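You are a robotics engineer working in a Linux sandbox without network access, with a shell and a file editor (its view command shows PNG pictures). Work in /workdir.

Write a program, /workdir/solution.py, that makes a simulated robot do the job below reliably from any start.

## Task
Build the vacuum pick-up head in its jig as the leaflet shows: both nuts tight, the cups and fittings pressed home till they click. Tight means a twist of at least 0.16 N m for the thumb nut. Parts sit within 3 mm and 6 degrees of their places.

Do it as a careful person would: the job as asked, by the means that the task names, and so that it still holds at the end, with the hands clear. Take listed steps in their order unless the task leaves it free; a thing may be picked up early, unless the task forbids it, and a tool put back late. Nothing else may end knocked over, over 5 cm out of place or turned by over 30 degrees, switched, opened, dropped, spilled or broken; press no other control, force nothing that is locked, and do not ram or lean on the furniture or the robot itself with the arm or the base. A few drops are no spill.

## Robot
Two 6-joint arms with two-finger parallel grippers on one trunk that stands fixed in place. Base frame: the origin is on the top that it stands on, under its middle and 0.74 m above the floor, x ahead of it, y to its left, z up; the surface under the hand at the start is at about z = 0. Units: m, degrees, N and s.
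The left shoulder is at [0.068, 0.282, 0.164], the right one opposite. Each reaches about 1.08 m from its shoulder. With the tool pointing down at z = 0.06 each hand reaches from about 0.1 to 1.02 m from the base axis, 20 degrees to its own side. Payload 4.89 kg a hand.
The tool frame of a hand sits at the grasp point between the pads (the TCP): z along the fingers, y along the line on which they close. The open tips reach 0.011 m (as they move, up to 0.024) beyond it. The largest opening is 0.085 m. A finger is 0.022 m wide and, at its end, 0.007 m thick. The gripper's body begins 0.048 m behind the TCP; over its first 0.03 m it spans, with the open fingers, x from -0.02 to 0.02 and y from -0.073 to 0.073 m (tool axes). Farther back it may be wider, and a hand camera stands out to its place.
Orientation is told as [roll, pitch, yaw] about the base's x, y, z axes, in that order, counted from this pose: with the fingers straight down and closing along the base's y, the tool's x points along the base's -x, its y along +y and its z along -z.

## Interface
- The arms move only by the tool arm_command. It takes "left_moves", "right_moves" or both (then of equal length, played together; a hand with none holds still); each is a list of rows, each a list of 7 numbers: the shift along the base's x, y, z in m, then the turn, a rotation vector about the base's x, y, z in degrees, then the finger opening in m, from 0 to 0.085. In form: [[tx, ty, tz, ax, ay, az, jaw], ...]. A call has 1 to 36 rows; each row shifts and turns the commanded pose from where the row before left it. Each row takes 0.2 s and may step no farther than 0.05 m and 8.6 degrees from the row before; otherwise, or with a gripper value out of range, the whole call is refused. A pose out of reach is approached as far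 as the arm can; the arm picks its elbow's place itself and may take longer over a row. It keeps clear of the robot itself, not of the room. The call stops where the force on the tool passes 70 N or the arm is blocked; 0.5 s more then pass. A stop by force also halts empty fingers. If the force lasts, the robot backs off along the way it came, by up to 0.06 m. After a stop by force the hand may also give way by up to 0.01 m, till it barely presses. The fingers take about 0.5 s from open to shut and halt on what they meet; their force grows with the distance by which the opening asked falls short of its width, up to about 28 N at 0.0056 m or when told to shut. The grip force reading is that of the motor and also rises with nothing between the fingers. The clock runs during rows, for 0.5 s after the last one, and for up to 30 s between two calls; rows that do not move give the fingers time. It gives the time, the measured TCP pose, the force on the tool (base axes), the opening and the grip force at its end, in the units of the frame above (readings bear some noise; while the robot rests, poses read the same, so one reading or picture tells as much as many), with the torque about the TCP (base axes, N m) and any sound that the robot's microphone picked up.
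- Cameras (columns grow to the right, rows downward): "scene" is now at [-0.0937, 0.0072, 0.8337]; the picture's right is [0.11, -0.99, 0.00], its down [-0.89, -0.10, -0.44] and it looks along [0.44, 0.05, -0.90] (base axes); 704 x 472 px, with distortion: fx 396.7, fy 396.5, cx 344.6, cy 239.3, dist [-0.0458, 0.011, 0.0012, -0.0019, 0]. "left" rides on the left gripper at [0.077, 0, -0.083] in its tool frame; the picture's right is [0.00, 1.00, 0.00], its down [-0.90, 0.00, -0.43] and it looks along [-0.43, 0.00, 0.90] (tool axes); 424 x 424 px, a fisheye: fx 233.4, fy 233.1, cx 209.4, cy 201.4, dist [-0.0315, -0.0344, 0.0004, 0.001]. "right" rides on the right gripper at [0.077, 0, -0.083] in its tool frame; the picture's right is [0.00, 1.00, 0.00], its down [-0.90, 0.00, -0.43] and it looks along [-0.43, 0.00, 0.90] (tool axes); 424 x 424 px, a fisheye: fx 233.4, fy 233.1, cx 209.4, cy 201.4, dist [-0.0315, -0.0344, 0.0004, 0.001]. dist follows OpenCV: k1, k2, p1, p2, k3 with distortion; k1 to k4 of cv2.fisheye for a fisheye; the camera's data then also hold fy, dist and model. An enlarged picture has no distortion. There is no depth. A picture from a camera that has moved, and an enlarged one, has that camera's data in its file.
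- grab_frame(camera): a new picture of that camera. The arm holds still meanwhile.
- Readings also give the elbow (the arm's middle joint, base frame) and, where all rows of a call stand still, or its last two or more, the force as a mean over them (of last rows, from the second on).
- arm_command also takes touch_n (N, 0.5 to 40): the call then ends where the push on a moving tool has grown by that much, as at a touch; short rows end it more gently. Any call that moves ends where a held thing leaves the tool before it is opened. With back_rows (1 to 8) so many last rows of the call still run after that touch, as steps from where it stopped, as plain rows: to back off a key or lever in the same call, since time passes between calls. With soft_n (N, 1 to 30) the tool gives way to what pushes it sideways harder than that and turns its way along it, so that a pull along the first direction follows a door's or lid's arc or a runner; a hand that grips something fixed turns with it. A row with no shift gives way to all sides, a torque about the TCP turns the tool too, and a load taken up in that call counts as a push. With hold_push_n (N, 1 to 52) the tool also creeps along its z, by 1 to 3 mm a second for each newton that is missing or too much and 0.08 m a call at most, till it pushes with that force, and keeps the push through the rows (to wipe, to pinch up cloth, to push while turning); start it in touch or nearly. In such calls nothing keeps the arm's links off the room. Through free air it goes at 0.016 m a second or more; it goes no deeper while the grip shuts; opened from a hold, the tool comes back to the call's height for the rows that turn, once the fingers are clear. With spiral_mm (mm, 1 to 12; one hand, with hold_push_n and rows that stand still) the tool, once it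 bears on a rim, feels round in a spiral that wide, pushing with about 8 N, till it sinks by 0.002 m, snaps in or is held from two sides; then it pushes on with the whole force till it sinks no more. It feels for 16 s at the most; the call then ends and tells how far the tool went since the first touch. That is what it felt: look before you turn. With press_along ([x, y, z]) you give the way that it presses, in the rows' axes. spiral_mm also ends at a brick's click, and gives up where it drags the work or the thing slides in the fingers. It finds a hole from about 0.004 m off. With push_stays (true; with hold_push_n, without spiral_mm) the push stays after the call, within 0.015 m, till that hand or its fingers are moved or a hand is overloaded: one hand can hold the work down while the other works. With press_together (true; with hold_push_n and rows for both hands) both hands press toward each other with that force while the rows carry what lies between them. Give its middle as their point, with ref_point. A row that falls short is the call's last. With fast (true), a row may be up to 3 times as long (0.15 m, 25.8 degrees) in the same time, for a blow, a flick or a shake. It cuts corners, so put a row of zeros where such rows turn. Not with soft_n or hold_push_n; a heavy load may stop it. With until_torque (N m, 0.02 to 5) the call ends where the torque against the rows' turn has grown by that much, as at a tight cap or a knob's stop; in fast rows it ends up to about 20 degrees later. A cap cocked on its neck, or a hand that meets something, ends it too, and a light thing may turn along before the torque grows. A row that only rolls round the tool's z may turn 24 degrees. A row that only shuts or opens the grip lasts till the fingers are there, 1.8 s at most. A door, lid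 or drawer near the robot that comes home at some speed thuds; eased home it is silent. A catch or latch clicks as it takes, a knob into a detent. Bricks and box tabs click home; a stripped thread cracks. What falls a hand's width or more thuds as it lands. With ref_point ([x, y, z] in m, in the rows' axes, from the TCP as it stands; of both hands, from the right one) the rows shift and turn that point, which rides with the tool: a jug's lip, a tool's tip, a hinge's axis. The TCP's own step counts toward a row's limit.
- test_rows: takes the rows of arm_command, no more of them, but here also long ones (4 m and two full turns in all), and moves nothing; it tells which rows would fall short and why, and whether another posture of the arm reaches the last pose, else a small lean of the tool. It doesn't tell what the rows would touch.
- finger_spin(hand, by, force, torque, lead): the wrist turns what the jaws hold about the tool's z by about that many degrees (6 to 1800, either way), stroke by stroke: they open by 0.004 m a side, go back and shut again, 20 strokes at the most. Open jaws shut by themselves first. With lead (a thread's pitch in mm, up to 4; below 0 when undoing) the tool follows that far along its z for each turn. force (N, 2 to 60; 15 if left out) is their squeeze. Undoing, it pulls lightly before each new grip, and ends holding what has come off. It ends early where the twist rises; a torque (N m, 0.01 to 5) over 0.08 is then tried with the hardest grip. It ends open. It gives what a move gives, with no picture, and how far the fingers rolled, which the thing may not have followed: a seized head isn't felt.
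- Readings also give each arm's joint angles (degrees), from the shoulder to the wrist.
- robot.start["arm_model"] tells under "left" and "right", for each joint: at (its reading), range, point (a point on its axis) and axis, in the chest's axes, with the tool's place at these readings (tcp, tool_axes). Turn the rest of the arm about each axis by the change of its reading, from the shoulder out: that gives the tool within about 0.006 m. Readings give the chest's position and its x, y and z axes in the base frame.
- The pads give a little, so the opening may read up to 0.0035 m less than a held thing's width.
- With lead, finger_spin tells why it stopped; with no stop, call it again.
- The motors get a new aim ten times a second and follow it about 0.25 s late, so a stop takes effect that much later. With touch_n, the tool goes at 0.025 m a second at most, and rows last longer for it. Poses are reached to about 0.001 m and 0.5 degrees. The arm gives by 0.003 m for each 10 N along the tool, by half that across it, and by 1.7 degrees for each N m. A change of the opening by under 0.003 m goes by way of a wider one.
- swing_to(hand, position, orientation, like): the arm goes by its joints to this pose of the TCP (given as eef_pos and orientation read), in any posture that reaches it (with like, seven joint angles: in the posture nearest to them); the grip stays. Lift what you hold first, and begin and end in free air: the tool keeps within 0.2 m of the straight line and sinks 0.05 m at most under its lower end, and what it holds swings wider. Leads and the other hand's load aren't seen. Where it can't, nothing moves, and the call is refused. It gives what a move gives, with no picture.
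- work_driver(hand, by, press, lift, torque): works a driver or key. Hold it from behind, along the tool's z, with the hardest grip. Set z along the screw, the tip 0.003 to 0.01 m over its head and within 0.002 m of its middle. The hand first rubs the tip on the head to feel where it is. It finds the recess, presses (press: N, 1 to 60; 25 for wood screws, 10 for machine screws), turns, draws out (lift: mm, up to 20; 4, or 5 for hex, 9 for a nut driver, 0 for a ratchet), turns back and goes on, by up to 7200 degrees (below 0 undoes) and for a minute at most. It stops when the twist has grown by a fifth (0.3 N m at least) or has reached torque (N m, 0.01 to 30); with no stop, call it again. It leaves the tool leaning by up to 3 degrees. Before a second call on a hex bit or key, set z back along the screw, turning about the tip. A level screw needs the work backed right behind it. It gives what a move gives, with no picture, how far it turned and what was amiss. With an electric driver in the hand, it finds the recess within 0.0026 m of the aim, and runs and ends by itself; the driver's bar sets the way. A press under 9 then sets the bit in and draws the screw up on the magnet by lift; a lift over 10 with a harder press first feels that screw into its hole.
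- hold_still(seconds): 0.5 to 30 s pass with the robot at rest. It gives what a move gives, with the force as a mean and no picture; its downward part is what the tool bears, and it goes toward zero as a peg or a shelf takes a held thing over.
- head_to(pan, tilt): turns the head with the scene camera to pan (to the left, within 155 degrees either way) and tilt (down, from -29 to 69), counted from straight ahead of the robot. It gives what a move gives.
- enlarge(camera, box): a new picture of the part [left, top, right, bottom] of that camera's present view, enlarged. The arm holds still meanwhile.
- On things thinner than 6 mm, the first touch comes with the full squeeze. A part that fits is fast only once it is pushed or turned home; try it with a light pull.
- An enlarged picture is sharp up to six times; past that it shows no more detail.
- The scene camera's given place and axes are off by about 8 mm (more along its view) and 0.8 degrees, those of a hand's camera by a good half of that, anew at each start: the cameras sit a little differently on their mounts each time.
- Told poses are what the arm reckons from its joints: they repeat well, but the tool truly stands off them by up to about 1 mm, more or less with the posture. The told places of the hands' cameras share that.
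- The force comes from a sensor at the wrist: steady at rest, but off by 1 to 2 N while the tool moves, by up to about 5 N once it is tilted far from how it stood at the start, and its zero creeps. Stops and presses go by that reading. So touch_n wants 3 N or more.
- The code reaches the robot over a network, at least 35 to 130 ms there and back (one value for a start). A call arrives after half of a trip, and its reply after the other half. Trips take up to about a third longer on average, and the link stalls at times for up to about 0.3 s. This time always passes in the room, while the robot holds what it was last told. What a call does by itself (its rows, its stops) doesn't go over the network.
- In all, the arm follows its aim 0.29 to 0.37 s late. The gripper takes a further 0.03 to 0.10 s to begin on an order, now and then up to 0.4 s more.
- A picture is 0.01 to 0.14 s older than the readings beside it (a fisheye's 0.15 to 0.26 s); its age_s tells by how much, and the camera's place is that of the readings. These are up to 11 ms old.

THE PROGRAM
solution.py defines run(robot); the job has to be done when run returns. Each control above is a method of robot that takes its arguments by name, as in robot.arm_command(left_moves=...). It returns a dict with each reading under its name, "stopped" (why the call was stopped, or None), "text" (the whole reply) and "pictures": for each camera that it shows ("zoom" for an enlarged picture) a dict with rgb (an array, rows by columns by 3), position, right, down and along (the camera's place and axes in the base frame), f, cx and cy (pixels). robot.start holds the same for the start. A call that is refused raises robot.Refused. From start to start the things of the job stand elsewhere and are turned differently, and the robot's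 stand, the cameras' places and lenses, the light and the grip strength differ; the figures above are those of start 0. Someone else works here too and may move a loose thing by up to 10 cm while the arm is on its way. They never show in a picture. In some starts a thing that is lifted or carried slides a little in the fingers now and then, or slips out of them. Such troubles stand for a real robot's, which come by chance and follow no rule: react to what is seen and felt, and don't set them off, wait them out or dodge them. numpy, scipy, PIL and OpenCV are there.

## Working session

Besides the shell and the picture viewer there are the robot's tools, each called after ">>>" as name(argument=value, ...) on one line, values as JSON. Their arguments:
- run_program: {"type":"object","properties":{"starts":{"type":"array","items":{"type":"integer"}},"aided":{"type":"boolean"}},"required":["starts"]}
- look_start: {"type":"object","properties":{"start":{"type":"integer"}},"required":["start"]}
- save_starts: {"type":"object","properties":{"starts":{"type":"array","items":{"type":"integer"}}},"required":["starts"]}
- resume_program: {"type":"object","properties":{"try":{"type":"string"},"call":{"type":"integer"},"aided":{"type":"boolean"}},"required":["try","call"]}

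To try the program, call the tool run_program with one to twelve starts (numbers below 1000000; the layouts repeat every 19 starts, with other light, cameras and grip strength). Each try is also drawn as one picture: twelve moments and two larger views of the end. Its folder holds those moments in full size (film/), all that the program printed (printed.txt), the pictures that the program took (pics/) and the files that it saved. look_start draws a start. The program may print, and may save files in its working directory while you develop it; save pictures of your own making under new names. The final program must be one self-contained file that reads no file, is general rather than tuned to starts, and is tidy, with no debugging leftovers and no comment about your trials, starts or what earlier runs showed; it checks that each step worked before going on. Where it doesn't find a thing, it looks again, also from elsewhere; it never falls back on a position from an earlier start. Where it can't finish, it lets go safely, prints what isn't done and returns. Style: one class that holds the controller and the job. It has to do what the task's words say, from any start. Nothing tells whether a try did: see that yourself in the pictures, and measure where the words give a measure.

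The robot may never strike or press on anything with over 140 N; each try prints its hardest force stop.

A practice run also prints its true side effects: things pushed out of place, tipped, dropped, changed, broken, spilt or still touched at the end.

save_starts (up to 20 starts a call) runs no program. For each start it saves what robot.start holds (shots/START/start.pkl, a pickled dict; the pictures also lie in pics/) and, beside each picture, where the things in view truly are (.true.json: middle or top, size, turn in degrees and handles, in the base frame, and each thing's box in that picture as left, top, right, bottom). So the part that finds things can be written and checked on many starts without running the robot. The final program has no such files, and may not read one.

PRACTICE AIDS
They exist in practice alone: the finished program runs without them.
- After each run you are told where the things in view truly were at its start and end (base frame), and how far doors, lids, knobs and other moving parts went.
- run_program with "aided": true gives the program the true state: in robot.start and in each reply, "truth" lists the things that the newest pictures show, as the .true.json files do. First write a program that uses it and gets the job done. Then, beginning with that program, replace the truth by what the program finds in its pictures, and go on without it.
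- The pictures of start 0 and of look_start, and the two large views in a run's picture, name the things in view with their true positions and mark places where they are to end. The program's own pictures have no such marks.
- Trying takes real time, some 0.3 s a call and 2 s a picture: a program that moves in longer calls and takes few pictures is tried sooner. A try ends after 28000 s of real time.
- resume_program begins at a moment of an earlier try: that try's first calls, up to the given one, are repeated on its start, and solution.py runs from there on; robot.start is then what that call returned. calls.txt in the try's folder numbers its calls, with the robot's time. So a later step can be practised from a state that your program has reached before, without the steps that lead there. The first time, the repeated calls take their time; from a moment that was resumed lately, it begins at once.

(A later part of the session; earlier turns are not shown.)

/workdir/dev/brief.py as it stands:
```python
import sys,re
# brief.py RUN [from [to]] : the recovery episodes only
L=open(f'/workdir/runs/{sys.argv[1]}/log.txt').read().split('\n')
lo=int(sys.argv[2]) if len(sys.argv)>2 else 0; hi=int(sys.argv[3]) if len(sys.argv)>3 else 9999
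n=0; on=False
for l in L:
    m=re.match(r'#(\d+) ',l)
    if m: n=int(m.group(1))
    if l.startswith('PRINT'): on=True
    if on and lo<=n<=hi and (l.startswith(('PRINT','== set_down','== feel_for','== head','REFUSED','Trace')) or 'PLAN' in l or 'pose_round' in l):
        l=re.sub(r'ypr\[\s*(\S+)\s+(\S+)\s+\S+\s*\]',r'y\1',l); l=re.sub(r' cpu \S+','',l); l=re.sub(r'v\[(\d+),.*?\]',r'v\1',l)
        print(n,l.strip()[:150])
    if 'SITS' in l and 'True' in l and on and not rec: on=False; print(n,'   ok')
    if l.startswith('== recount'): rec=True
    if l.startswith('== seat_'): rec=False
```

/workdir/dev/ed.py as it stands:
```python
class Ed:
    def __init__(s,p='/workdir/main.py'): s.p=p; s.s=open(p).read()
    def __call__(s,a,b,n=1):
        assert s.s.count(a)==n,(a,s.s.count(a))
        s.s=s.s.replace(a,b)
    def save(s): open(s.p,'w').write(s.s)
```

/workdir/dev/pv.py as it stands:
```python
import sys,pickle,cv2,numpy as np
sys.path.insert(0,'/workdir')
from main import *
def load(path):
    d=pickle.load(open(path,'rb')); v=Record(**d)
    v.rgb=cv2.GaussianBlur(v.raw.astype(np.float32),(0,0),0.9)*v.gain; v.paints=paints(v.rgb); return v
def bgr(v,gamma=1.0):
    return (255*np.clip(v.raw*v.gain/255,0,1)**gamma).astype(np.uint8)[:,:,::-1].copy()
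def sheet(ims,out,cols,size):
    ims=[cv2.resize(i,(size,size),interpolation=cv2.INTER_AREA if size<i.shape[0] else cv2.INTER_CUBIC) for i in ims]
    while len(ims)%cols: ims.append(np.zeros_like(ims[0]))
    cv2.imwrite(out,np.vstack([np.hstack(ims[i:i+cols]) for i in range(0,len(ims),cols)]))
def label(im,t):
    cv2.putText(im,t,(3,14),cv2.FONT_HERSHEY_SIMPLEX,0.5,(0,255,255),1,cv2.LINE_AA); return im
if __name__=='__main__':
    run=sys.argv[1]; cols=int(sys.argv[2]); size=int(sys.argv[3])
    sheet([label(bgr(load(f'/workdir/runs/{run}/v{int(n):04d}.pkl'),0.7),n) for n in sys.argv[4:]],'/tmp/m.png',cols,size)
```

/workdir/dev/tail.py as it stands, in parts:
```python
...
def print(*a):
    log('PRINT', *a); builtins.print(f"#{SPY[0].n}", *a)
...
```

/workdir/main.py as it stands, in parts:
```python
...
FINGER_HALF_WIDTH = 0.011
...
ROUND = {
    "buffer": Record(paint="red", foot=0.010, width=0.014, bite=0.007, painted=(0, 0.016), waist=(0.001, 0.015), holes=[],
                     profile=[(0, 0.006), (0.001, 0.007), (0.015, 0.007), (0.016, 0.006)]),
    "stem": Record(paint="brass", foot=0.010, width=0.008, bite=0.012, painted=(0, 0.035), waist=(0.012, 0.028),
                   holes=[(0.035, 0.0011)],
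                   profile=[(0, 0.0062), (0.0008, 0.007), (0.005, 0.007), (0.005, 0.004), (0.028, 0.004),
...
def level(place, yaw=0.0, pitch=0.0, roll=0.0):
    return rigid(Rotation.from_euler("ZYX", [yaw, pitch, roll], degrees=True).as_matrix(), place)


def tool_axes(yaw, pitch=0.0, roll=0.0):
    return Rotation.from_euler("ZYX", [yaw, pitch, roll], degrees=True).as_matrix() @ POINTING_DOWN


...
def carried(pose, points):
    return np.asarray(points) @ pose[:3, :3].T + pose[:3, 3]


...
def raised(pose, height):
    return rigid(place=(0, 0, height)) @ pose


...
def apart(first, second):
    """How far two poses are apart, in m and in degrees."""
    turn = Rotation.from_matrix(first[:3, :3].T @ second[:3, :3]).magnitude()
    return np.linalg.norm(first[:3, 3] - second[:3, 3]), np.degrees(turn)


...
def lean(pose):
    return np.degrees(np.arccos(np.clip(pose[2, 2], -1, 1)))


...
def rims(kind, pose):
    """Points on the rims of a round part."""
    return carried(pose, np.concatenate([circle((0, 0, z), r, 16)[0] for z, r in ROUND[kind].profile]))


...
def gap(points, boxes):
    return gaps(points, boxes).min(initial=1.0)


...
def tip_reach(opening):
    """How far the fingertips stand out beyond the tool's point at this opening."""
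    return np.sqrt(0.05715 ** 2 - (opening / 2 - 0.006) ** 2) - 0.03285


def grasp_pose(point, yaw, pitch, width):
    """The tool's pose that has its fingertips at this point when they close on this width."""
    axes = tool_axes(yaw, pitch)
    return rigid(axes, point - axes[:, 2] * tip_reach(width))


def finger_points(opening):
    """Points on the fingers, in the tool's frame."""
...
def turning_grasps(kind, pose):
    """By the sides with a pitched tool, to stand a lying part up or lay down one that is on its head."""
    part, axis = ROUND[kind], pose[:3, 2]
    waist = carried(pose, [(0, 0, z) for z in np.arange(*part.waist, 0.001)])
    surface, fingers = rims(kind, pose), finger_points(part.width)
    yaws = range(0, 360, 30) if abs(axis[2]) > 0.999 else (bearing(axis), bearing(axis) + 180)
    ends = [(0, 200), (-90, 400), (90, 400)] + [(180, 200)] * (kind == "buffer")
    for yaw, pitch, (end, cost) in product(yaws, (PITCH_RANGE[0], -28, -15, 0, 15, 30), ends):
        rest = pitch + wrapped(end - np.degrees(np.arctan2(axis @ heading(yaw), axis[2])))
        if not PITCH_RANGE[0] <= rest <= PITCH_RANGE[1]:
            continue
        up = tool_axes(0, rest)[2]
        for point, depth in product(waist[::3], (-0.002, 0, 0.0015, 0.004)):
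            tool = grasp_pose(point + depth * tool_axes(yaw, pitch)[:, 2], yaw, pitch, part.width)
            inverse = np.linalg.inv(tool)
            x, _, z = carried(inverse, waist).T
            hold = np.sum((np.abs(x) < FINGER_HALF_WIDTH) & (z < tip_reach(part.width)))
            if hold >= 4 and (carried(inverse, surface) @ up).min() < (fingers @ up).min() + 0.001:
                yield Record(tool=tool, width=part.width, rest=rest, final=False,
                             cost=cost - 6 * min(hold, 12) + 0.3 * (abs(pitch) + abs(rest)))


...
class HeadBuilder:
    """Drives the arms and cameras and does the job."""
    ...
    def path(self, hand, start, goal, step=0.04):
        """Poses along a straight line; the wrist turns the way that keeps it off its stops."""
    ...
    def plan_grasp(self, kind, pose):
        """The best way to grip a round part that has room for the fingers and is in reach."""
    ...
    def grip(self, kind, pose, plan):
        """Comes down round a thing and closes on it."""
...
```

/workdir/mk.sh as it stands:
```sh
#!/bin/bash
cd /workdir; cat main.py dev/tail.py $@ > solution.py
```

```bash
cd /workdir; python3 dev/brief.py 019_start24 325 580; grep -E "^#(379|38[01]|39[89]|400|41[789]) |TRUTH" runs/019_start24/log.txt | cut -c1-330
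```

```text
148    ok
277    ok
328 PRINT stem: DROPPED at [225.  15.  54.]
343 pose_round v338 stem near [332.  36.  20.] -> None
352 pose_round v347 stem near [238.  47.  20.] -> [232.1 45.8 34.4] y-138.5 lean 0
354 PLAN stem at [232.1 45.8 34.4] y-138.5: right yaw -60 pitch 0 rest 0 final False open 25.7 cost 420
358 == set_down
376 pose_round v371 stem near [356. 174.  20.] -> [353.3 169.8 -0.3] y156.8 lean 0
378 PLAN stem at [353.3 169.8 -0.3] y156.8: right yaw 7 pitch 0 rest 0 final True open 20.0 cost -143
381 PRINT stem: the fingers met something on their way down
395 pose_round v390 stem near [356. 173.  20.] -> [353.1 169.7 -0.1] y172.8 lean 0
397 PLAN stem at [353.1 169.7 -0.1] y172.8: right yaw -7 pitch 0 rest 0 final True open 20.0 cost -143
400 PRINT stem: the fingers met something on their way down
414 pose_round v409 stem near [355. 174.  20.] -> [361.2 182.6 0.4] y-147.6 lean 0
416 PLAN stem at [361.2 182.6 0.4] y-147.6: right yaw 2 pitch 0 rest 0 final True open 20.0 cost -144
419 PRINT stem: the fingers met something on their way down
433 pose_round v428 stem near [356. 173.  20.] -> [361.3 182.7 0.0] y-147.5 lean 0
435 PLAN stem at [361.3 182.7 0.0] y-147.5: right yaw -13 pitch 0 rest 0 final True open 20.0 cost -143
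438 PRINT stem: the fingers met something on their way down
452 pose_round v447 stem near [356. 173.  20.] -> [361.3 182.7 -0.1] y-113.9 lean 0
454 PLAN stem at [361.3 182.7 -0.1] y-113.9: right yaw 21 pitch 0 rest 0 final True open 20.0 cost -142
457 PRINT stem: the fingers met something on their way down
457 PRINT GAVE UP ('stem', -0.02, 0)
472 pose_round v467 stem near [356. 173.  20.] -> [361.3 182.6 0.1] y-159.5 lean 0
474 PLAN stem at [361.3 182.6 0.1] y-159.5: right yaw -25 pitch 0 rest 0 final True open 20.0 cost -142
477 PRINT stem: the fingers met something on their way down
491 pose_round v486 stem near [355. 174.  20.] -> [353.1 169.7 -0.0] y-156.4 lean 0
493 PLAN stem at [353.1 169.7 -0.0] y-156.4: right yaw -21 pitch 0 rest 0 final True open 20.0 cost -142
496 PRINT stem: the fingers met something on their way down
510 pose_round v505 stem near [356. 174.  20.] -> [361.2 182.7 0.1] y-134.1 lean 0
512 PLAN stem at [361.2 182.7 0.1] y-134.1: right yaw -44 pitch 0 rest 0 final True open 20.0 cost -140
515 PRINT stem: the fingers met something on their way down
529 pose_round v524 stem near [356. 173.  20.] -> [361.3 182.6 0.0] y-154.6 lean 0
531 PLAN stem at [361.3 182.6 0.0] y-154.6: right yaw 40 pitch 0 rest 0 final True open 20.0 cost -140
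543 == feel_for_hole
546    ok
695    ok
767    ok
876    ok
970    ok
1231    ok
#379 t646.1 arm_ r n18 j20  -> [352.5, 169.2, 78.7] [-0.3, 0.0, 6.6] F[0.1, -0.9, 0.9] M[0.11, 0.01, -0.03] w19.8 g0.0 
#380 t647.4 arm_ r n3 j20  -> [353.7, 170.4, 75.9] [0.1, 0.0, 6.9] F[0.0, -0.8, 0.7] M[0.11, 0.0, -0.01] w19.8 g0.0 
#381 t649.8 arm_ r n14 j20 {'touch_n': 6} -> [354.1, 170.7, 58.9] [0.1, -0.1, 6.9] F[-0.5, -0.7, 2.4] M[0.08, -0.05, -0.02] w19.8 g0.1 stopped in row 9 (right hand): TOUCH
#398 t676.5 arm_ r n20 j20  -> [353.1, 169.9, 78.8] [-0.1, 0.1, -7.3] F[-0.1, -0.7, 0.9] M[0.1, 0.0, -0.01] w19.8 g0.0 
#399 t677.9 arm_ r n3 j20  -> [353.2, 169.8, 75.5] [-0.1, 0.1, -7.3] F[-0.1, -0.4, 0.9] M[0.05, 0.0, -0.01] w19.8 g0.0 
#400 t680.2 arm_ r n14 j20 {'touch_n': 6} -> [353.6, 169.7, 59.3] [0.3, -0.2, -7.3] F[-0.4, -1.1, 1.5] M[0.13, -0.05, 0.01] w19.8 g0.0 stopped in row 9 (right hand): TOUCH
#417 t707.1 arm_ r n19 j20  -> [360.6, 182.3, 79.3] [0.1, 0.2, 2.6] F[-0.3, -0.5, 1.0] M[0.04, -0.03, -0.01] w19.5 g0.1 
#418 t708.4 arm_ r n3 j20  -> [361.6, 182.4, 76.2] [0.1, 0.2, 2.6] F[-0.4, -0.9, 0.8] M[0.12, -0.05, -0.01] w19.5 g0.0 
#419 t710.8 arm_ r n14 j20 {'touch_n': 6} -> [362.1, 182.8, 59.4] [0.0, 0.2, 2.6] F[-0.5, -1.1, 1.7] M[0.09, -0.04, 0.0] w19.5 g0.4 stopped in row 9 (right hand): TOUCH
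   TRUTH 461 [('stem buffer', [0.225, -0.025, 0.02], -170.0, 180), ('cup stem', [0.302, 0.39, 0.028], -96.0, 0), ('stem buffer', [0.224, 0.055, 0.02], -88.0, 0), ('cup stem', [0.225, 0.095, 0.046], -90.0, 0), ('stem buffer', [0.224, 0.015, 0.02], -60.0, 0), ('cup stem', [0.362, 0.182, 0.018], 24.0, 0), ('stem buffer', [0.225, 0.
   TRUTH 1210 [('cup stem', [0.225, -0.025, 0.046], -89.0, 0), ('cup stem', [0.225, 0.095, 0.046], -92.0, 0), ('cup stem', [0.225, 0.015, 0.046], -12.0, 0), ('cup stem', [0.353, 0.17, 0.018], 27.0, 0), ('suction cup', [0.187, -0.193, 0.022], -96.0, 0), ('suction cup', [0.225, 0.055, 0.052], 33.0, 0), ('suction cup', [0.225, 0.09
```

```bash
cd /workdir; python3 dev/pv.py 019_start24 3 420 347 350 371; ls runs/019_start24/v03[4-7]*; sed -n '/^#352 /,/^#366 /p' runs/019_start24/log.txt | cut -c1-200
```

```text
runs/019_start24/v0341.pkl
runs/019_start24/v0344.pkl
runs/019_start24/v0347.pkl
runs/019_start24/v0350.pkl
runs/019_start24/v0353.pkl
runs/019_start24/v0368.pkl
runs/019_start24/v0371.pkl
runs/019_start24/v0374.pkl
runs/019_start24/v0377.pkl
#352 t596.6 arm_ r n19 j85  -> [241.4, 32.6, 105.7] [0.2, -0.1, 103.6] F[-0.4, -0.2, 0.6] M[0.01, -0.05, 0.0] w85.1 g0.1 
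   fit v[347, 350, 353] board_outline share 0.00 pose [269.3 325.0 14.0] ypr[84.5  0.   0. ] delta [0.0 -0.0 0.0] ypr[-0.  0.  0.]
   fit v[347, 350, 353] board_outline share 0.00 pose [206.9 -268.3 14.0] ypr[83.7  0.   0. ] delta [0.0 0.0 0.0] ypr[-0.  0.  0.]
   pose_round v[347, 350, 353] stem near [238.  47.  20.] -> [232.1 45.8 34.4] ypr[-138.5    0.     0. ] lean 0 cpu 1.7
#354 test every row is in reach
   PLAN stem at [232.1 45.8 34.4] ypr[-138.5    0.     0. ]: right yaw -60 pitch 0 rest 0 final False open 25.7 cost 420 cpu 1.6
#355 t606.6 arm_ r n27 j26  -> [232.6, 44.7, 114.6] [-0.1, -0.2, -59.8] F[-0.2, -0.5, 0.5] M[0.07, -0.03, -0.02] w25.9 g0.1 
#356 t608.0 arm_ r n3 j26  -> [232.5, 46.0, 111.4] [-0.1, 0.1, -60.1] F[-0.2, -0.6, 0.6] M[0.08, -0.04, -0.01] w25.9 g0.0 
#357 t611.3 arm_ r n13 j26 {'touch_n': 6} -> [232.5, 46.2, 73.8] [-0.1, 0.1, -60.1] F[-0.2, -0.7, 0.8] M[0.08, -0.02, 0.0] w25.9 g0.0 
#358 t612.5 arm_ r n1 j0  -> [232.4, 46.2, 73.7] [-0.1, 0.1, -60.1] F[-0.4, -0.7, 0.8] M[0.06, 0.01, 0.01] w8.0 g30.0 
== set_down
#359 t614.0 arm_ r n4 j0  -> [232.4, 46.2, 86.0] [-0.1, 0.1, -60.1] F[0.0, -0.9, -0.4] M[0.11, 0.0, -0.01] w8.0 g30.1 
#360 t615.4 arm_ r n3 j0  -> [232.2, 45.9, 114.6] [-0.1, 0.1, -60.1] F[0.0, -0.4, -0.4] M[0.03, 0.0, -0.02] w8.0 g29.6 
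#361 test every row is in reach
#362 t620.8 arm_ r n23 j0  -> [359.8, 179.8, 64.6] [-0.1, -0.3, 52.0] F[-0.3, -0.6, 0.9] M[0.08, -0.04, -0.01] w8.0 g29.3 
#363 t623.5 arm_ r n8 j0 {'touch_n': 4} -> [360.1, 179.8, 45.4] [0.3, 0.0, 52.0] F[0.0, -0.8, 0.9] M[0.12, -0.05, -0.02] w8.0 g29.3 stopped in row 8 (right hand): TOUCH
#364 t624.7 arm_ r n1 j18  -> [360.0, 179.7, 45.3] [0.3, 0.0, 52.0] F[-0.2, -0.6, 0.6] M[0.09, -0.02, -0.02] w17.9 g0.1 
#365 t626.4 arm_ r n5 j18  -> [359.9, 179.5, 90.9] [0.3, 0.0, 52.0] F[-0.5, -0.4, 0.2] M[0.04, -0.07, -0.02] w17.9 g0.0 
== hunt stem
== overview
#366 test every row is in reach
```

```bash
cd /workdir; python3 dev/pv.py 019_start24 3 420 347 350 353 371 374 377
```

```text
(no output)
```

View /tmp/m.png

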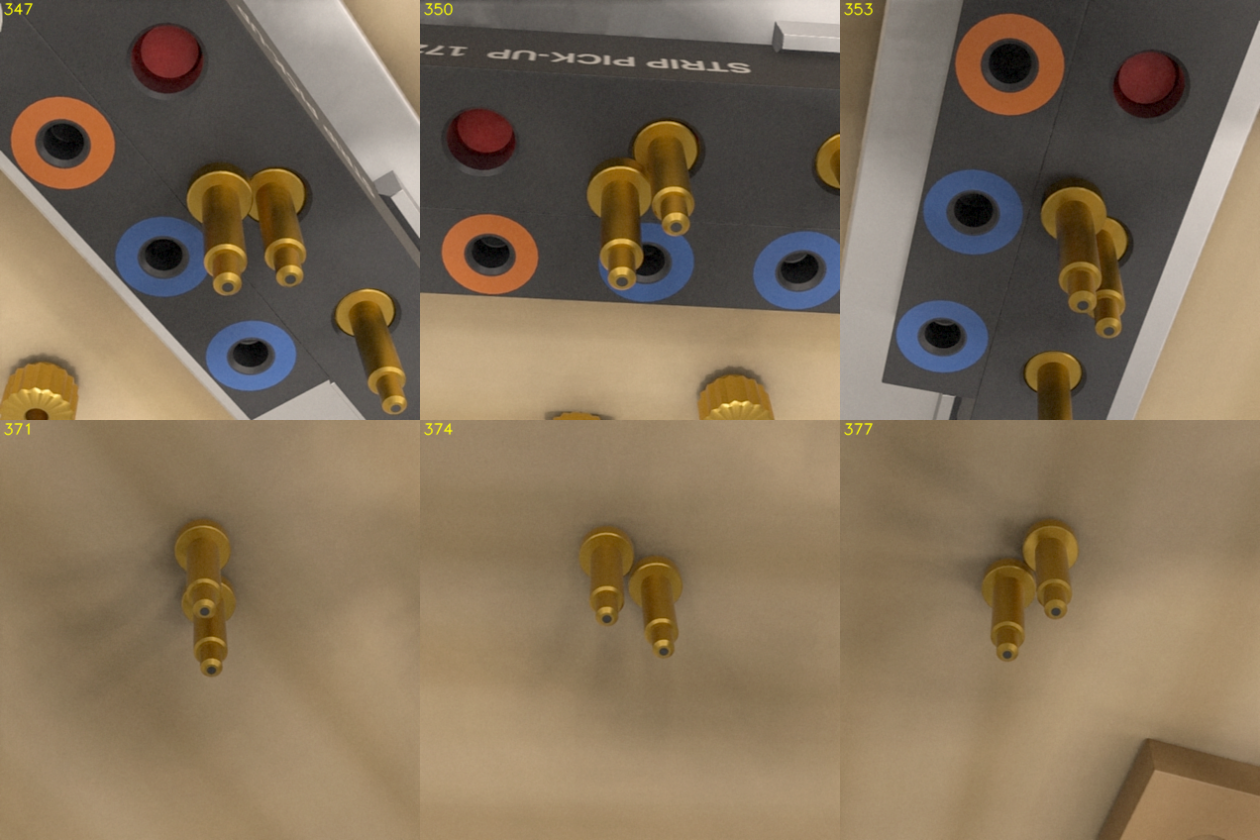

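```bash
cd /workdir; python3 dev/brief.py 019_start23 155 290; python3 dev/brief.py 019_start23 620 720; grep -E "^#(25[5-7]|63[89]|640|66[0-4]) " runs/019_start23/log.txt | cut -c1-190;  grep -E "^#(18[5-7]) " runs/016_start23/log.txt | cut -c1-190
```

```text
128    ok
158 PRINT buffer: it slipped out of the fingers
173 pose_round v168 buffer near [177. -15.  20.] -> [175.4 -18.7 7.5] y75.7 lean 90
201 PLAN buffer at [175.4 -18.7 7.5] y75.7: left yaw 166 pitch 0 rest 0 final False open 28.1 cost 370
206 == set_down
225 pose_round v220 buffer near [352.  63.  20.] -> [353.5 53.7 7.4] y76.5 lean 90
227 PLAN buffer at [353.5 53.7 7.4] y76.5: left yaw -103 pitch -28 rest 62 final False open 26.0 cost 45
231 == set_down
251 pose_round v246 buffer near [357.  61.  20.] -> [359.6 59.4 -0.1] y-113.8 lean 0
253 PLAN buffer at [359.6 59.4 -0.1] y-113.8: left yaw 6 pitch 0 rest 0 final True open 26.0 cost -143
257 PRINT buffer: the fingers did not close on it
272 pose_round v267 buffer near [425. 123.  20.] -> [430.0 123.8 0.1] y9.6 lean 0
274 PLAN buffer at [430.0 123.8 0.1] y9.6: left yaw -5 pitch 0 rest 0 final True open 26.0 cost -143
288    ok
383    ok
514    ok
588    ok
717    ok
826    ok
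864    ok
931    ok
1038    ok
1154    ok
128    ok
288    ok
383    ok
514    ok
588    ok
623 PRINT fitting: DROPPED at [ 244. -201.   75.]
634 pose_round v629 fitting near [ 264. -248.   20.] -> [246.1 -233.4 8.0] y-42.6 lean 90
636 PLAN fitting at [246.1 -233.4 8.0] y-42.6: left yaw -43 pitch -28 rest -28 final False open 21.0 cost 369
640 PRINT fitting: the fingers did not close on it
654 pose_round v649 fitting near [ 269. -250.   20.] -> [250.8 -235.6 7.2] y-40.3 lean 90
656 PLAN fitting at [250.8 -235.6 7.2] y-40.3: left yaw 65 pitch 0 rest 0 final False open 42.4 cost 398
660 == set_down
664 PRINT fitting: it slipped out of the fingers
675 pose_round v670 fitting near [ 349. -206.   20.] -> [324.6 -207.4 8.4] y175.8 lean 91
677 PLAN fitting at [324.6 -207.4 8.4] y175.8: left yaw 176 pitch -33 rest 58 final False open 28.0 cost 29
681 == set_down
701 pose_round v696 fitting near [ 361. -179.   20.] -> [360.3 -178.0 -0.1] y94.3 lean 0
703 PLAN fitting at [360.3 -178.0 -0.1] y94.3: left yaw 4 pitch 0 rest 0 final True open 28.0 cost -144
717    ok
826    ok
864    ok
931    ok
1038    ok
1154    ok
#255 t437.9 arm_ l n3 j26  -> [359.5, 59.1, 56.6] [0.3, 0.0, 6.2] F[-0.3, -0.4, 0.4] M[0.06, -0.05, 0.02] w25.9 g0.1 
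#256 t440.4 arm_ l n9 j26 {'touch_n': 6} -> [359.6, 58.9, 31.7] [-0.2, 0.0, 6.2] F[0.0, -0.6, -0.1] M[0.08, 0.0, 0.02] w25.9 g0.1 
#257 t441.6 arm_ l n1 j0  -> [359.6, 59.0, 31.6] [-0.2, 0.0, 6.2] F[0.1, -0.7, -0.4] M[0.09, 0.0, 0.02] w0.0 g29.7 
#638 t1372.5 arm_ l n3 j21  -> [244.4, -232.0, 58.7] [0.0, -27.7, -42.6] F[0.9, 0.8, 0.7] M[-0.11, 0.15, -0.08] w21.1 g0.0 
#639 t1375.4 arm_ l n11 j21 {'touch_n': 6} -> [244.4, -232.2, 28.7] [0.0, -27.7, -42.6] F[1.0, 0.9, 0.7] M[-0.12, 0.15, -0.09] w21.1 g0.0 
#640 t1376.6 arm_ l n1 j0  -> [243.1, -232.2, 32.4] [-0.2, -28.5, -42.5] F[-1.4, 2.8, 8.9] M[-0.18, 0.17, -0.13] w0.0 g28.4 
#660 t1409.5 arm_ l n1 j0  -> [265.2, -239.5, 27.2] [-0.2, 0.4, 64.9] F[-0.1, 0.3, 0.0] M[-0.06, -0.01, 0.0] w30.3 g38.3 
#661 t1411.4 arm_ l n5 j0  -> [265.3, -239.6, 38.6] [-0.2, 0.4, 64.9] F[-0.3, 0.4, 0.0] M[-0.07, -0.04, -0.02] w30.3 g37.2 
#662 t1412.9 arm_ l n4 j0  -> [265.1, -238.4, 103.0] [-0.2, 0.4, 64.9] F[-0.4, 0.8, -0.8] M[-0.13, -0.05, -0.02] w30.3 g37.8 
#663 test every row is in reach
#664 t1417.1 arm_ l n25 j0  -> [347.0, -195.8, 135.9] [-0.2, -0.1, -30.5] F[0.3, 0.0, -0.4] M[-0.01, 0.06, -0.01] w0.0 g30.7 stopped in row 17 (left hand): the held thing left the tool; the 
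#185 t299.4 arm_ r n3 j20  -> [208.5, 241.0, 65.5] [-0.1, 0.1, -95.3] F[0.2, 0.0, 0.6] M[-0.03, 0.01, 0.0] w19.6 g0.0 
#186 t301.8 arm_ r n8 j20 {'touch_n': 6} -> [207.8, 240.9, 41.6] [0.3, 0.1, -95.3] F[0.1, 0.2, 0.4] M[-0.06, -0.02, 0.02] w20.0 g0.1 
#187 t302.9 arm_ r n1 j0  -> [209.1, 242.3, 47.2] [0.4, 0.5, -95.3] F[-0.2, -0.6, 12.7] M[0.05, -0.01, 0.01] w0.0 g30.5 
```

```bash
cd /workdir; cat > /tmp/e5.py <<'E'
import sys; sys.path.insert(0,'/workdir/dev')
from ed import Ed
rep=Ed()
rep('''            hold = np.sum((np.abs(x) < FINGER_HALF_WIDTH) & (z < tip_reach(part.width)))
''','''            hold = np.sum((np.abs(x) < FINGER_HALF_WIDTH) * np.clip((tip_reach(part.width) - z) / 0.002, 0, 1))
''')
rep("product(waist[::3], (-0.002, 0, 0.0015, 0.004))","product(waist[::3], (-0.002, 0, 0.0015, 0.0025, 0.004))")
rep('''        return any(np.all(np.less(apart(plan.tool, tool), (0.004, 12))) for tool in self.blocked)
''','''        """Whether the fingers have met something in much the same grip."""
        return any(apart(plan.tool, tool)[0] < 0.004 and np.abs(np.sum(plan.tool * tool, 0)[:3]).min() > 0.9
                   for tool in self.blocked)
''')
rep('''                for play in (0.012, 0.005):
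                    plan.opening = max(plan.width + play, 2 * ROUND[kind].radius + 0.003)
                    room = self.room(plan.tool, plan.opening, obstacles)
''','''                shut = gap(carried(plan.tool, finger_points(min(plan.width, ROUND[kind].width))), obstacles)
                for play in (0.012, 0.005):
                    plan.opening = max(plan.width + play, 2 * ROUND[kind].radius + 0.003)
                    room = min(shut, self.room(plan.tool, plan.opening, obstacles))
''')
rep.save()
E
python3 /tmp/e5.py; python3 - <<'E'
import sys; sys.path.insert(0,'/workdir/dev')
from pv import *
import main,time
np.set_printoptions(suppress=True,linewidth=200,precision=1)
def mk(path):
    b=HeadBuilder.__new__(HeadBuilder); vars(b).update(pickle.load(open(path,'rb')))
    b.use=lambda h:setattr(b,'hand',h); b.reachable=lambda *a:True; return b
import glob
print(sorted(glob.glob('/workdir/runs/019_start24/s03*.pkl')))
b=mk(sorted(glob.glob('/workdir/runs/019_start24/s03*.pkl'))[1])
for kind,pose in (('stem',level((0.2321,0.0458,0.0344),-138.5)),('stem',level((0.35,0.15,0.007),20,97)),('buffer',level((0.35,0.15,0.007),20,90)),('cup',level((0.35,0.15,0.008),20,82)),('nut',level((0.35,0.15,0.0107),20,90)),('nut',level((0.35,0.15,0.015),20,180)),('cup',level((0.35,0.15,0.023),20,180)),('fitting',level((0.35,0.15,0.008),20,90)),('sensor',level((0.35,0.15,0.009),20,90)),('silencer',level((0.35,0.15,0.008),20,90))):
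    t=time.time()
    try:
        p=b.plan_grasp(kind,pose); print(kind,'%.0f'%lean(pose),b.hand,'yaw %.0f pitch %.0f rest %.0f'%(p.yaw,p.pitch,p.rest),p.final,p.tool[:3,3]*1e3,'cost %.0f  %.1fs'%(p.cost,time.time()-t))
    except Setback as e: print(kind,e)
E
```

```text
['/workdir/runs/019_start24/s0300.pkl', '/workdir/runs/019_start24/s0318.pkl', '/workdir/runs/019_start24/s0332.pkl', '/workdir/runs/019_start24/s0384.pkl']
stem 0 right yaw -60 pitch 0 rest 0 False [235.6  39.7  73.7] cost 545  2.7s
stem 97 right yaw -160 pitch -33 rest 64 False [374.6 159.   27.6] cost 67  0.1s
buffer 90 right yaw 20 pitch 0 rest 0 False [353.8 151.4  28.8] cost 186  0.1s
cup 82 right yaw -160 pitch -33 rest 49 False [371.3 157.8  27.7] cost 25  0.1s
nut 90 right yaw -160 pitch -28 rest 62 False [371.1 157.7  28.4] cost 52  0.1s
nut 180 right yaw -30 pitch -33 rest 57 False [340.5 155.5  27.8] cost 262  0.1s
cup 180 right yaw -30 pitch -28 rest 62 False [340.2 155.7  27.3] cost 254  0.1s
fitting 90 right yaw -160 pitch -28 rest 62 False [370.4 157.4  28.1] cost 27  0.1s
sensor 90 right yaw -160 pitch -33 rest 57 False [372.  158.   28.1] cost 27  0.3s
silencer 90 right yaw -160 pitch -28 rest 62 False [373.2 158.4  28.1] cost 27  0.3s
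```

```bash
cd /workdir; cat > dev/t_plan.py <<'E'
import sys; sys.path.insert(0,'/workdir/dev')
from pv import *
import main,time,glob
np.set_printoptions(suppress=True,linewidth=200,precision=1)
def mk(path):
    b=HeadBuilder.__new__(HeadBuilder); vars(b).update(pickle.load(open(path,'rb')))
    b.use=lambda h:setattr(b,'hand',h); b.reachable=lambda *a:True; return b
b=mk('/workdir/runs/019_start24/s0318.pkl')
for kind,z,ln in (('stem',0.007,97),('buffer',0.007,90),('buffer',0.0075,92),('buffer',0.0065,88),('cup',0.008,82),('nut',0.0107,90),('nut',0.015,180),('cup',0.023,180),('fitting',0.008,90),('sensor',0.009,90),('silencer',0.008,90),('fitting',0.029,180)):
    pose=level((0.35,0.15,z),20,ln); part=ROUND[kind]
    p=b.plan_grasp(kind,pose)
    x,_,zz=carried(np.linalg.inv(p.tool)@pose,[(0,0,h) for h in np.arange(*part.waist,0.001)]).T
    d=(tip_reach(part.width)-zz)[np.abs(x)<0.011]*1e3
    print(kind,'%.0f'%lean(pose),'yaw %.0f pitch %.0f rest %.0f'%(p.yaw,p.pitch,p.rest),p.final,'cost %.0f'%p.cost,'floor %.1f'%(carried(p.tool,finger_points(p.width))[:,2].min()*1e3),'depths',d[d>-1])
E
python3 dev/t_plan.py; python3 - <<'E'
import re
s=open('/workdir/main.py').read()
open('/tmp/main_old.py','w').write(s)
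E
sed -i 's/if hold >= 4 and/if hold >= 2.5 and/' main.py; echo; python3 dev/t_plan.py
```

```text
stem 97 yaw -160 pitch -33 rest 64 False cost 67 floor 1.2 depths [-0.7 -0.2  0.2  0.6  1.1  1.5  1.9  2.4  2.8  3.3]
buffer 90 yaw 20 pitch 0 rest 0 False cost 186 floor 4.5 depths [2.5 2.5 2.5 2.5 2.5 2.5 2.5 2.5 2.5 2.5 2.5 2.5 2.5 2.5]
buffer 92 yaw 20 pitch 0 rest -2 False cost 187 floor 5.0 depths [2.5 2.5 2.4 2.4 2.4 2.3 2.3 2.3 2.2 2.2 2.2 2.1]
buffer 88 yaw 20 pitch 0 rest 2 False cost 187 floor 4.0 depths [2.5 2.5 2.6 2.6 2.6 2.7 2.7 2.7 2.8 2.8 2.8 2.9]
cup 82 yaw -160 pitch -33 rest 49 False cost 25 floor 1.4 depths [2.5 3.2 3.8 4.5 5.1 5.8 6.4 7.1 7.7 8.4 9.1 9.7]
nut 90 yaw -160 pitch -28 rest 62 False cost 52 floor 2.0 depths [-0.2  0.2  0.7  1.2  1.7  2.1  2.6  3.1  3.5  4.   4.5]
nut 180 yaw -30 pitch -33 rest 57 False cost 262 floor 1.7 depths [ 4.   3.2  2.3  1.5  0.6 -0.2]
cup 180 yaw -30 pitch -28 rest 62 False cost 254 floor 0.8 depths [ 5.3  4.4  3.5  2.6  1.8  0.9 -0.  -0.9]
fitting 90 yaw -160 pitch -28 rest 62 False cost 27 floor 1.5 depths [0.1 0.6 1.  1.5 2.  2.4 2.9 3.4 3.8 4.3 4.8 5.3 5.7 6.2 6.7]
sensor 90 yaw -160 pitch -33 rest 57 False cost 27 floor 1.8 depths [-0.1  0.4  1.   1.5  2.   2.6  3.1  3.7  4.2  4.8  5.3  5.9  6.4  6.9  7.5  8.   8.6]
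silencer 90 yaw -160 pitch -28 rest 62 False cost 27 floor 1.5 depths [1.5 2.  2.4 2.9 3.4 3.8 4.3 4.8 5.3 5.7 6.2 6.7 7.1]
fitting 180 yaw 0 pitch -33 rest 57 False cost 230 floor 4.7 depths [ 8.1  7.2  6.4  5.5  4.7  3.9  3.   2.2  1.4  0.5 -0.3]

stem 97 yaw -160 pitch -33 rest 64 False cost 67 floor 1.2 depths [-0.7 -0.2  0.2  0.6  1.1  1.5  1.9  2.4  2.8  3.3]
buffer 90 yaw -160 pitch -33 rest 57 False cost 83 floor 1.0 depths [-0.5 -0.   0.5  1.1  1.6  2.2]
buffer 92 yaw -160 pitch -33 rest 59 False cost 84 floor 1.2 depths [-0.5 -0.   0.5  1.   1.5  2.1]
buffer 88 yaw -160 pitch -33 rest 55 False cost 82 floor 0.9 depths [-0.6 -0.   0.6  1.1  1.7  2.3]
cup 82 yaw -160 pitch -33 rest 49 False cost 25 floor 1.4 depths [2.5 3.2 3.8 4.5 5.1 5.8 6.4 7.1 7.7 8.4 9.1 9.7]
nut 90 yaw -160 pitch -28 rest 62 False cost 52 floor 2.0 depths [-0.2  0.2  0.7  1.2  1.7  2.1  2.6  3.1  3.5  4.   4.5]
nut 180 yaw -30 pitch -33 rest 57 False cost 262 floor 1.7 depths [ 4.   3.2  2.3  1.5  0.6 -0.2]
cup 180 yaw -30 pitch -28 rest 62 False cost 254 floor 0.8 depths [ 5.3  4.4  3.5  2.6  1.8  0.9 -0.  -0.9]
fitting 90 yaw -160 pitch -28 rest 62 False cost 27 floor 1.5 depths [0.1 0.6 1.  1.5 2.  2.4 2.9 3.4 3.8 4.3 4.8 5.3 5.7 6.2 6.7]
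sensor 90 yaw -160 pitch -33 rest 57 False cost 27 floor 1.8 depths [-0.1  0.4  1.   1.5  2.   2.6  3.1  3.7  4.2  4.8  5.3  5.9  6.4  6.9  7.5  8.   8.6]
silencer 90 yaw -160 pitch -28 rest 62 False cost 27 floor 1.5 depths [1.5 2.  2.4 2.9 3.4 3.8 4.3 4.8 5.3 5.7 6.2 6.7 7.1]
fitting 180 yaw 0 pitch -33 rest 57 False cost 230 floor 4.7 depths [ 8.1  7.2  6.4  5.5  4.7  3.9  3.   2.2  1.4  0.5 -0.3]
```

```bash
cd /workdir; cat > /tmp/e6.py <<'E'
import sys; sys.path.insert(0,'/workdir/dev')
from ed import Ed
rep=Ed()
rep('''        for point, depth in product(waist[::3], (-0.002, 0, 0.0015, 0.0025, 0.004)):
            tool = grasp_pose(point + depth * tool_axes(yaw, pitch)[:, 2], yaw, pitch, part.width)
''','''        for point, higher in product(waist[::2], (0, 0.0012, 0.0024, 0.004)):
            tool = grasp_pose(point, yaw, pitch, part.width)
            spare = carried(tool, fingers)[:, 2].min() - max(surface[:, 2].min(), 0)
            tool = raised(tool, higher - min(spare - 0.001, 0.004))
''')
rep("if hold >= 2.5 and","if hold >= 3 and")
rep("cost=cost - 6 * min(hold, 12)","cost=cost - 12 * min(hold, 12)")
rep.save()
E
python3 /tmp/e6.py; time python3 dev/t_plan.py
```

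```text
stem 97 yaw -160 pitch -33 rest 64 False cost 24 floor 1.0 depths [-0.8 -0.3  0.1  0.5  1.   1.4  1.8  2.3  2.7  3.2  3.6]
buffer 90 yaw -160 pitch -28 rest 62 False cost 40 floor 1.0 depths [-0.7 -0.2  0.3  0.7  1.2  1.7  2.1  2.6  3.1]
buffer 92 yaw -160 pitch -28 rest 64 False cost 37 floor 1.0 depths [-0.9 -0.4  0.   0.5  0.9  1.3  1.8  2.2  2.7  3.1]
buffer 88 yaw -160 pitch -28 rest 60 False cost 43 floor 1.0 depths [-0.9 -0.4  0.1  0.6  1.1  1.6  2.1  2.6  3.1]
cup 82 yaw -160 pitch -33 rest 49 False cost -47 floor 1.0 depths [2.1 2.8 3.4 4.1 4.8 5.4 6.1 6.7 7.4 8.  8.7 9.3]
nut 90 yaw -160 pitch -28 rest 62 False cost -18 floor 1.5 depths [0.7 1.2 1.7 2.1 2.6 3.1 3.5 4.  4.5 4.9 5.4]
nut 180 yaw -30 pitch -28 rest 62 False cost 236 floor 1.0 depths [ 4.3  3.4  2.5  1.6  0.7 -0.1]
cup 180 yaw -30 pitch -28 rest 62 False cost 224 floor 1.0 depths [ 5.2  4.3  3.4  2.5  1.6  0.7 -0.1]
fitting 90 yaw -160 pitch -28 rest 62 False cost -45 floor 1.5 depths [0.2 0.7 1.2 1.6 2.1 2.6 3.1 3.5 4.  4.5 4.9 5.4 5.9 6.3 6.8]
sensor 90 yaw -160 pitch -33 rest 57 False cost -45 floor 1.0 depths [0.6 1.1 1.7 2.2 2.8 3.3 3.9 4.4 5.  5.5 6.  6.6 7.1 7.7 8.2 8.8 9.3]
silencer 90 yaw -160 pitch -33 rest 57 False cost -45 floor 1.0 depths [0.8 1.4 1.9 2.5 3.  3.6 4.1 4.7 5.2 5.7 6.3 6.8 7.4 7.9]
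fitting 180 yaw 20 pitch 0 rest 0 False cost 343 floor 8.5 depths [12.5 11.5 10.5  9.5  8.5  7.5  6.5  5.5  4.5  3.5  2.5  1.5  0.5 -0.5]
real	0m3.560s
user	0m3.680s
sys	0m0.051s
```

```bash
cd /workdir; cat > /tmp/e7.py <<'E'
import sys; sys.path.insert(0,'/workdir/dev')
from ed import Ed
rep=Ed()
rep('''        for point, higher in product(waist[::2], (0, 0.0012, 0.0024, 0.004)):
            tool = grasp_pose(point, yaw, pitch, part.width)
            spare = carried(tool, fingers)[:, 2].min() - max(surface[:, 2].min(), 0)
            tool = raised(tool, higher - min(spare - 0.001, 0.004))
''','''        for point, depth in product(waist[::2], (-0.002, 0, 0.0015, 0.0025, 0.004)):
            tool = grasp_pose(point + depth * tool_axes(yaw, pitch)[:, 2], yaw, pitch, part.width)
            tool = raised(tool, max(0, floor + 0.001 - carried(tool, fingers)[:, 2].min()))
''')
rep('''    surface, fingers = rims(kind, pose), finger_points(part.width)
''','''    surface, fingers = rims(kind, pose), finger_points(part.width)
    floor = max(surface[:, 2].min(), 0)
''')
rep.save()
E
python3 /tmp/e7.py; time python3 dev/t_plan.py
```

```text
stem 97 yaw -160 pitch -33 rest 64 False cost 16 floor 1.0 depths [-0.   0.4  0.8  1.3  1.7  2.2  2.6  3.   3.5  3.9]
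buffer 90 yaw -160 pitch -28 rest 62 False cost 41 floor 1.0 depths [-0.7 -0.3  0.2  0.7  1.2  1.6  2.1  2.6  3. ]
buffer 92 yaw -160 pitch -28 rest 64 False cost 38 floor 1.0 depths [-0.9 -0.5 -0.   0.4  0.8  1.3  1.7  2.2  2.6  3. ]
buffer 88 yaw -160 pitch -28 rest 60 False cost 44 floor 1.0 depths [-1.  -0.5  0.   0.5  1.   1.5  2.   2.5  3. ]
cup 82 yaw -160 pitch -33 rest 49 False cost -47 floor 1.4 depths [2.5 3.2 3.8 4.5 5.1 5.8 6.4 7.1 7.7 8.4 9.1 9.7]
nut 90 yaw -160 pitch -28 rest 62 False cost -8 floor 2.0 depths [0.2 0.7 1.2 1.7 2.1 2.6 3.1 3.5 4.  4.5 4.9]
nut 180 yaw -30 pitch -28 rest 62 False cost 224 floor 1.0 depths [ 5.2  4.3  3.4  2.5  1.6  0.7 -0.1]
cup 180 yaw -30 pitch -28 rest 62 False cost 216 floor 1.0 depths [ 5.7  4.8  3.9  3.1  2.2  1.3  0.4 -0.5]
fitting 90 yaw -160 pitch -33 rest 57 False cost -45 floor 1.5 depths [-0.2  0.3  0.9  1.4  2.   2.5  3.1  3.6  4.1  4.7  5.2  5.8  6.3  6.9  7.4]
sensor 90 yaw -160 pitch -33 rest 57 False cost -45 floor 1.8 depths [0.4 1.  1.5 2.  2.6 3.1 3.7 4.2 4.8 5.3 5.9 6.4 6.9 7.5 8.  8.6]
silencer 90 yaw -160 pitch -33 rest 57 False cost -45 floor 1.0 depths [1.3 1.8 2.4 2.9 3.5 4.  4.6 5.1 5.6 6.2 6.7 7.3 7.8]
fitting 180 yaw 0 pitch -33 rest 57 False cost 152 floor 2.7 depths [ 9.7  8.9  8.1  7.2  6.4  5.5  4.7  3.9  3.   2.2  1.4  0.5 -0.3]
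real	0m4.445s
user	0m4.531s
sys	0m0.056s
```

```bash
cd /workdir; cp main.py dev/main_v4.py; ./mk.sh dev/x5.py
```

```text
(no output)
```

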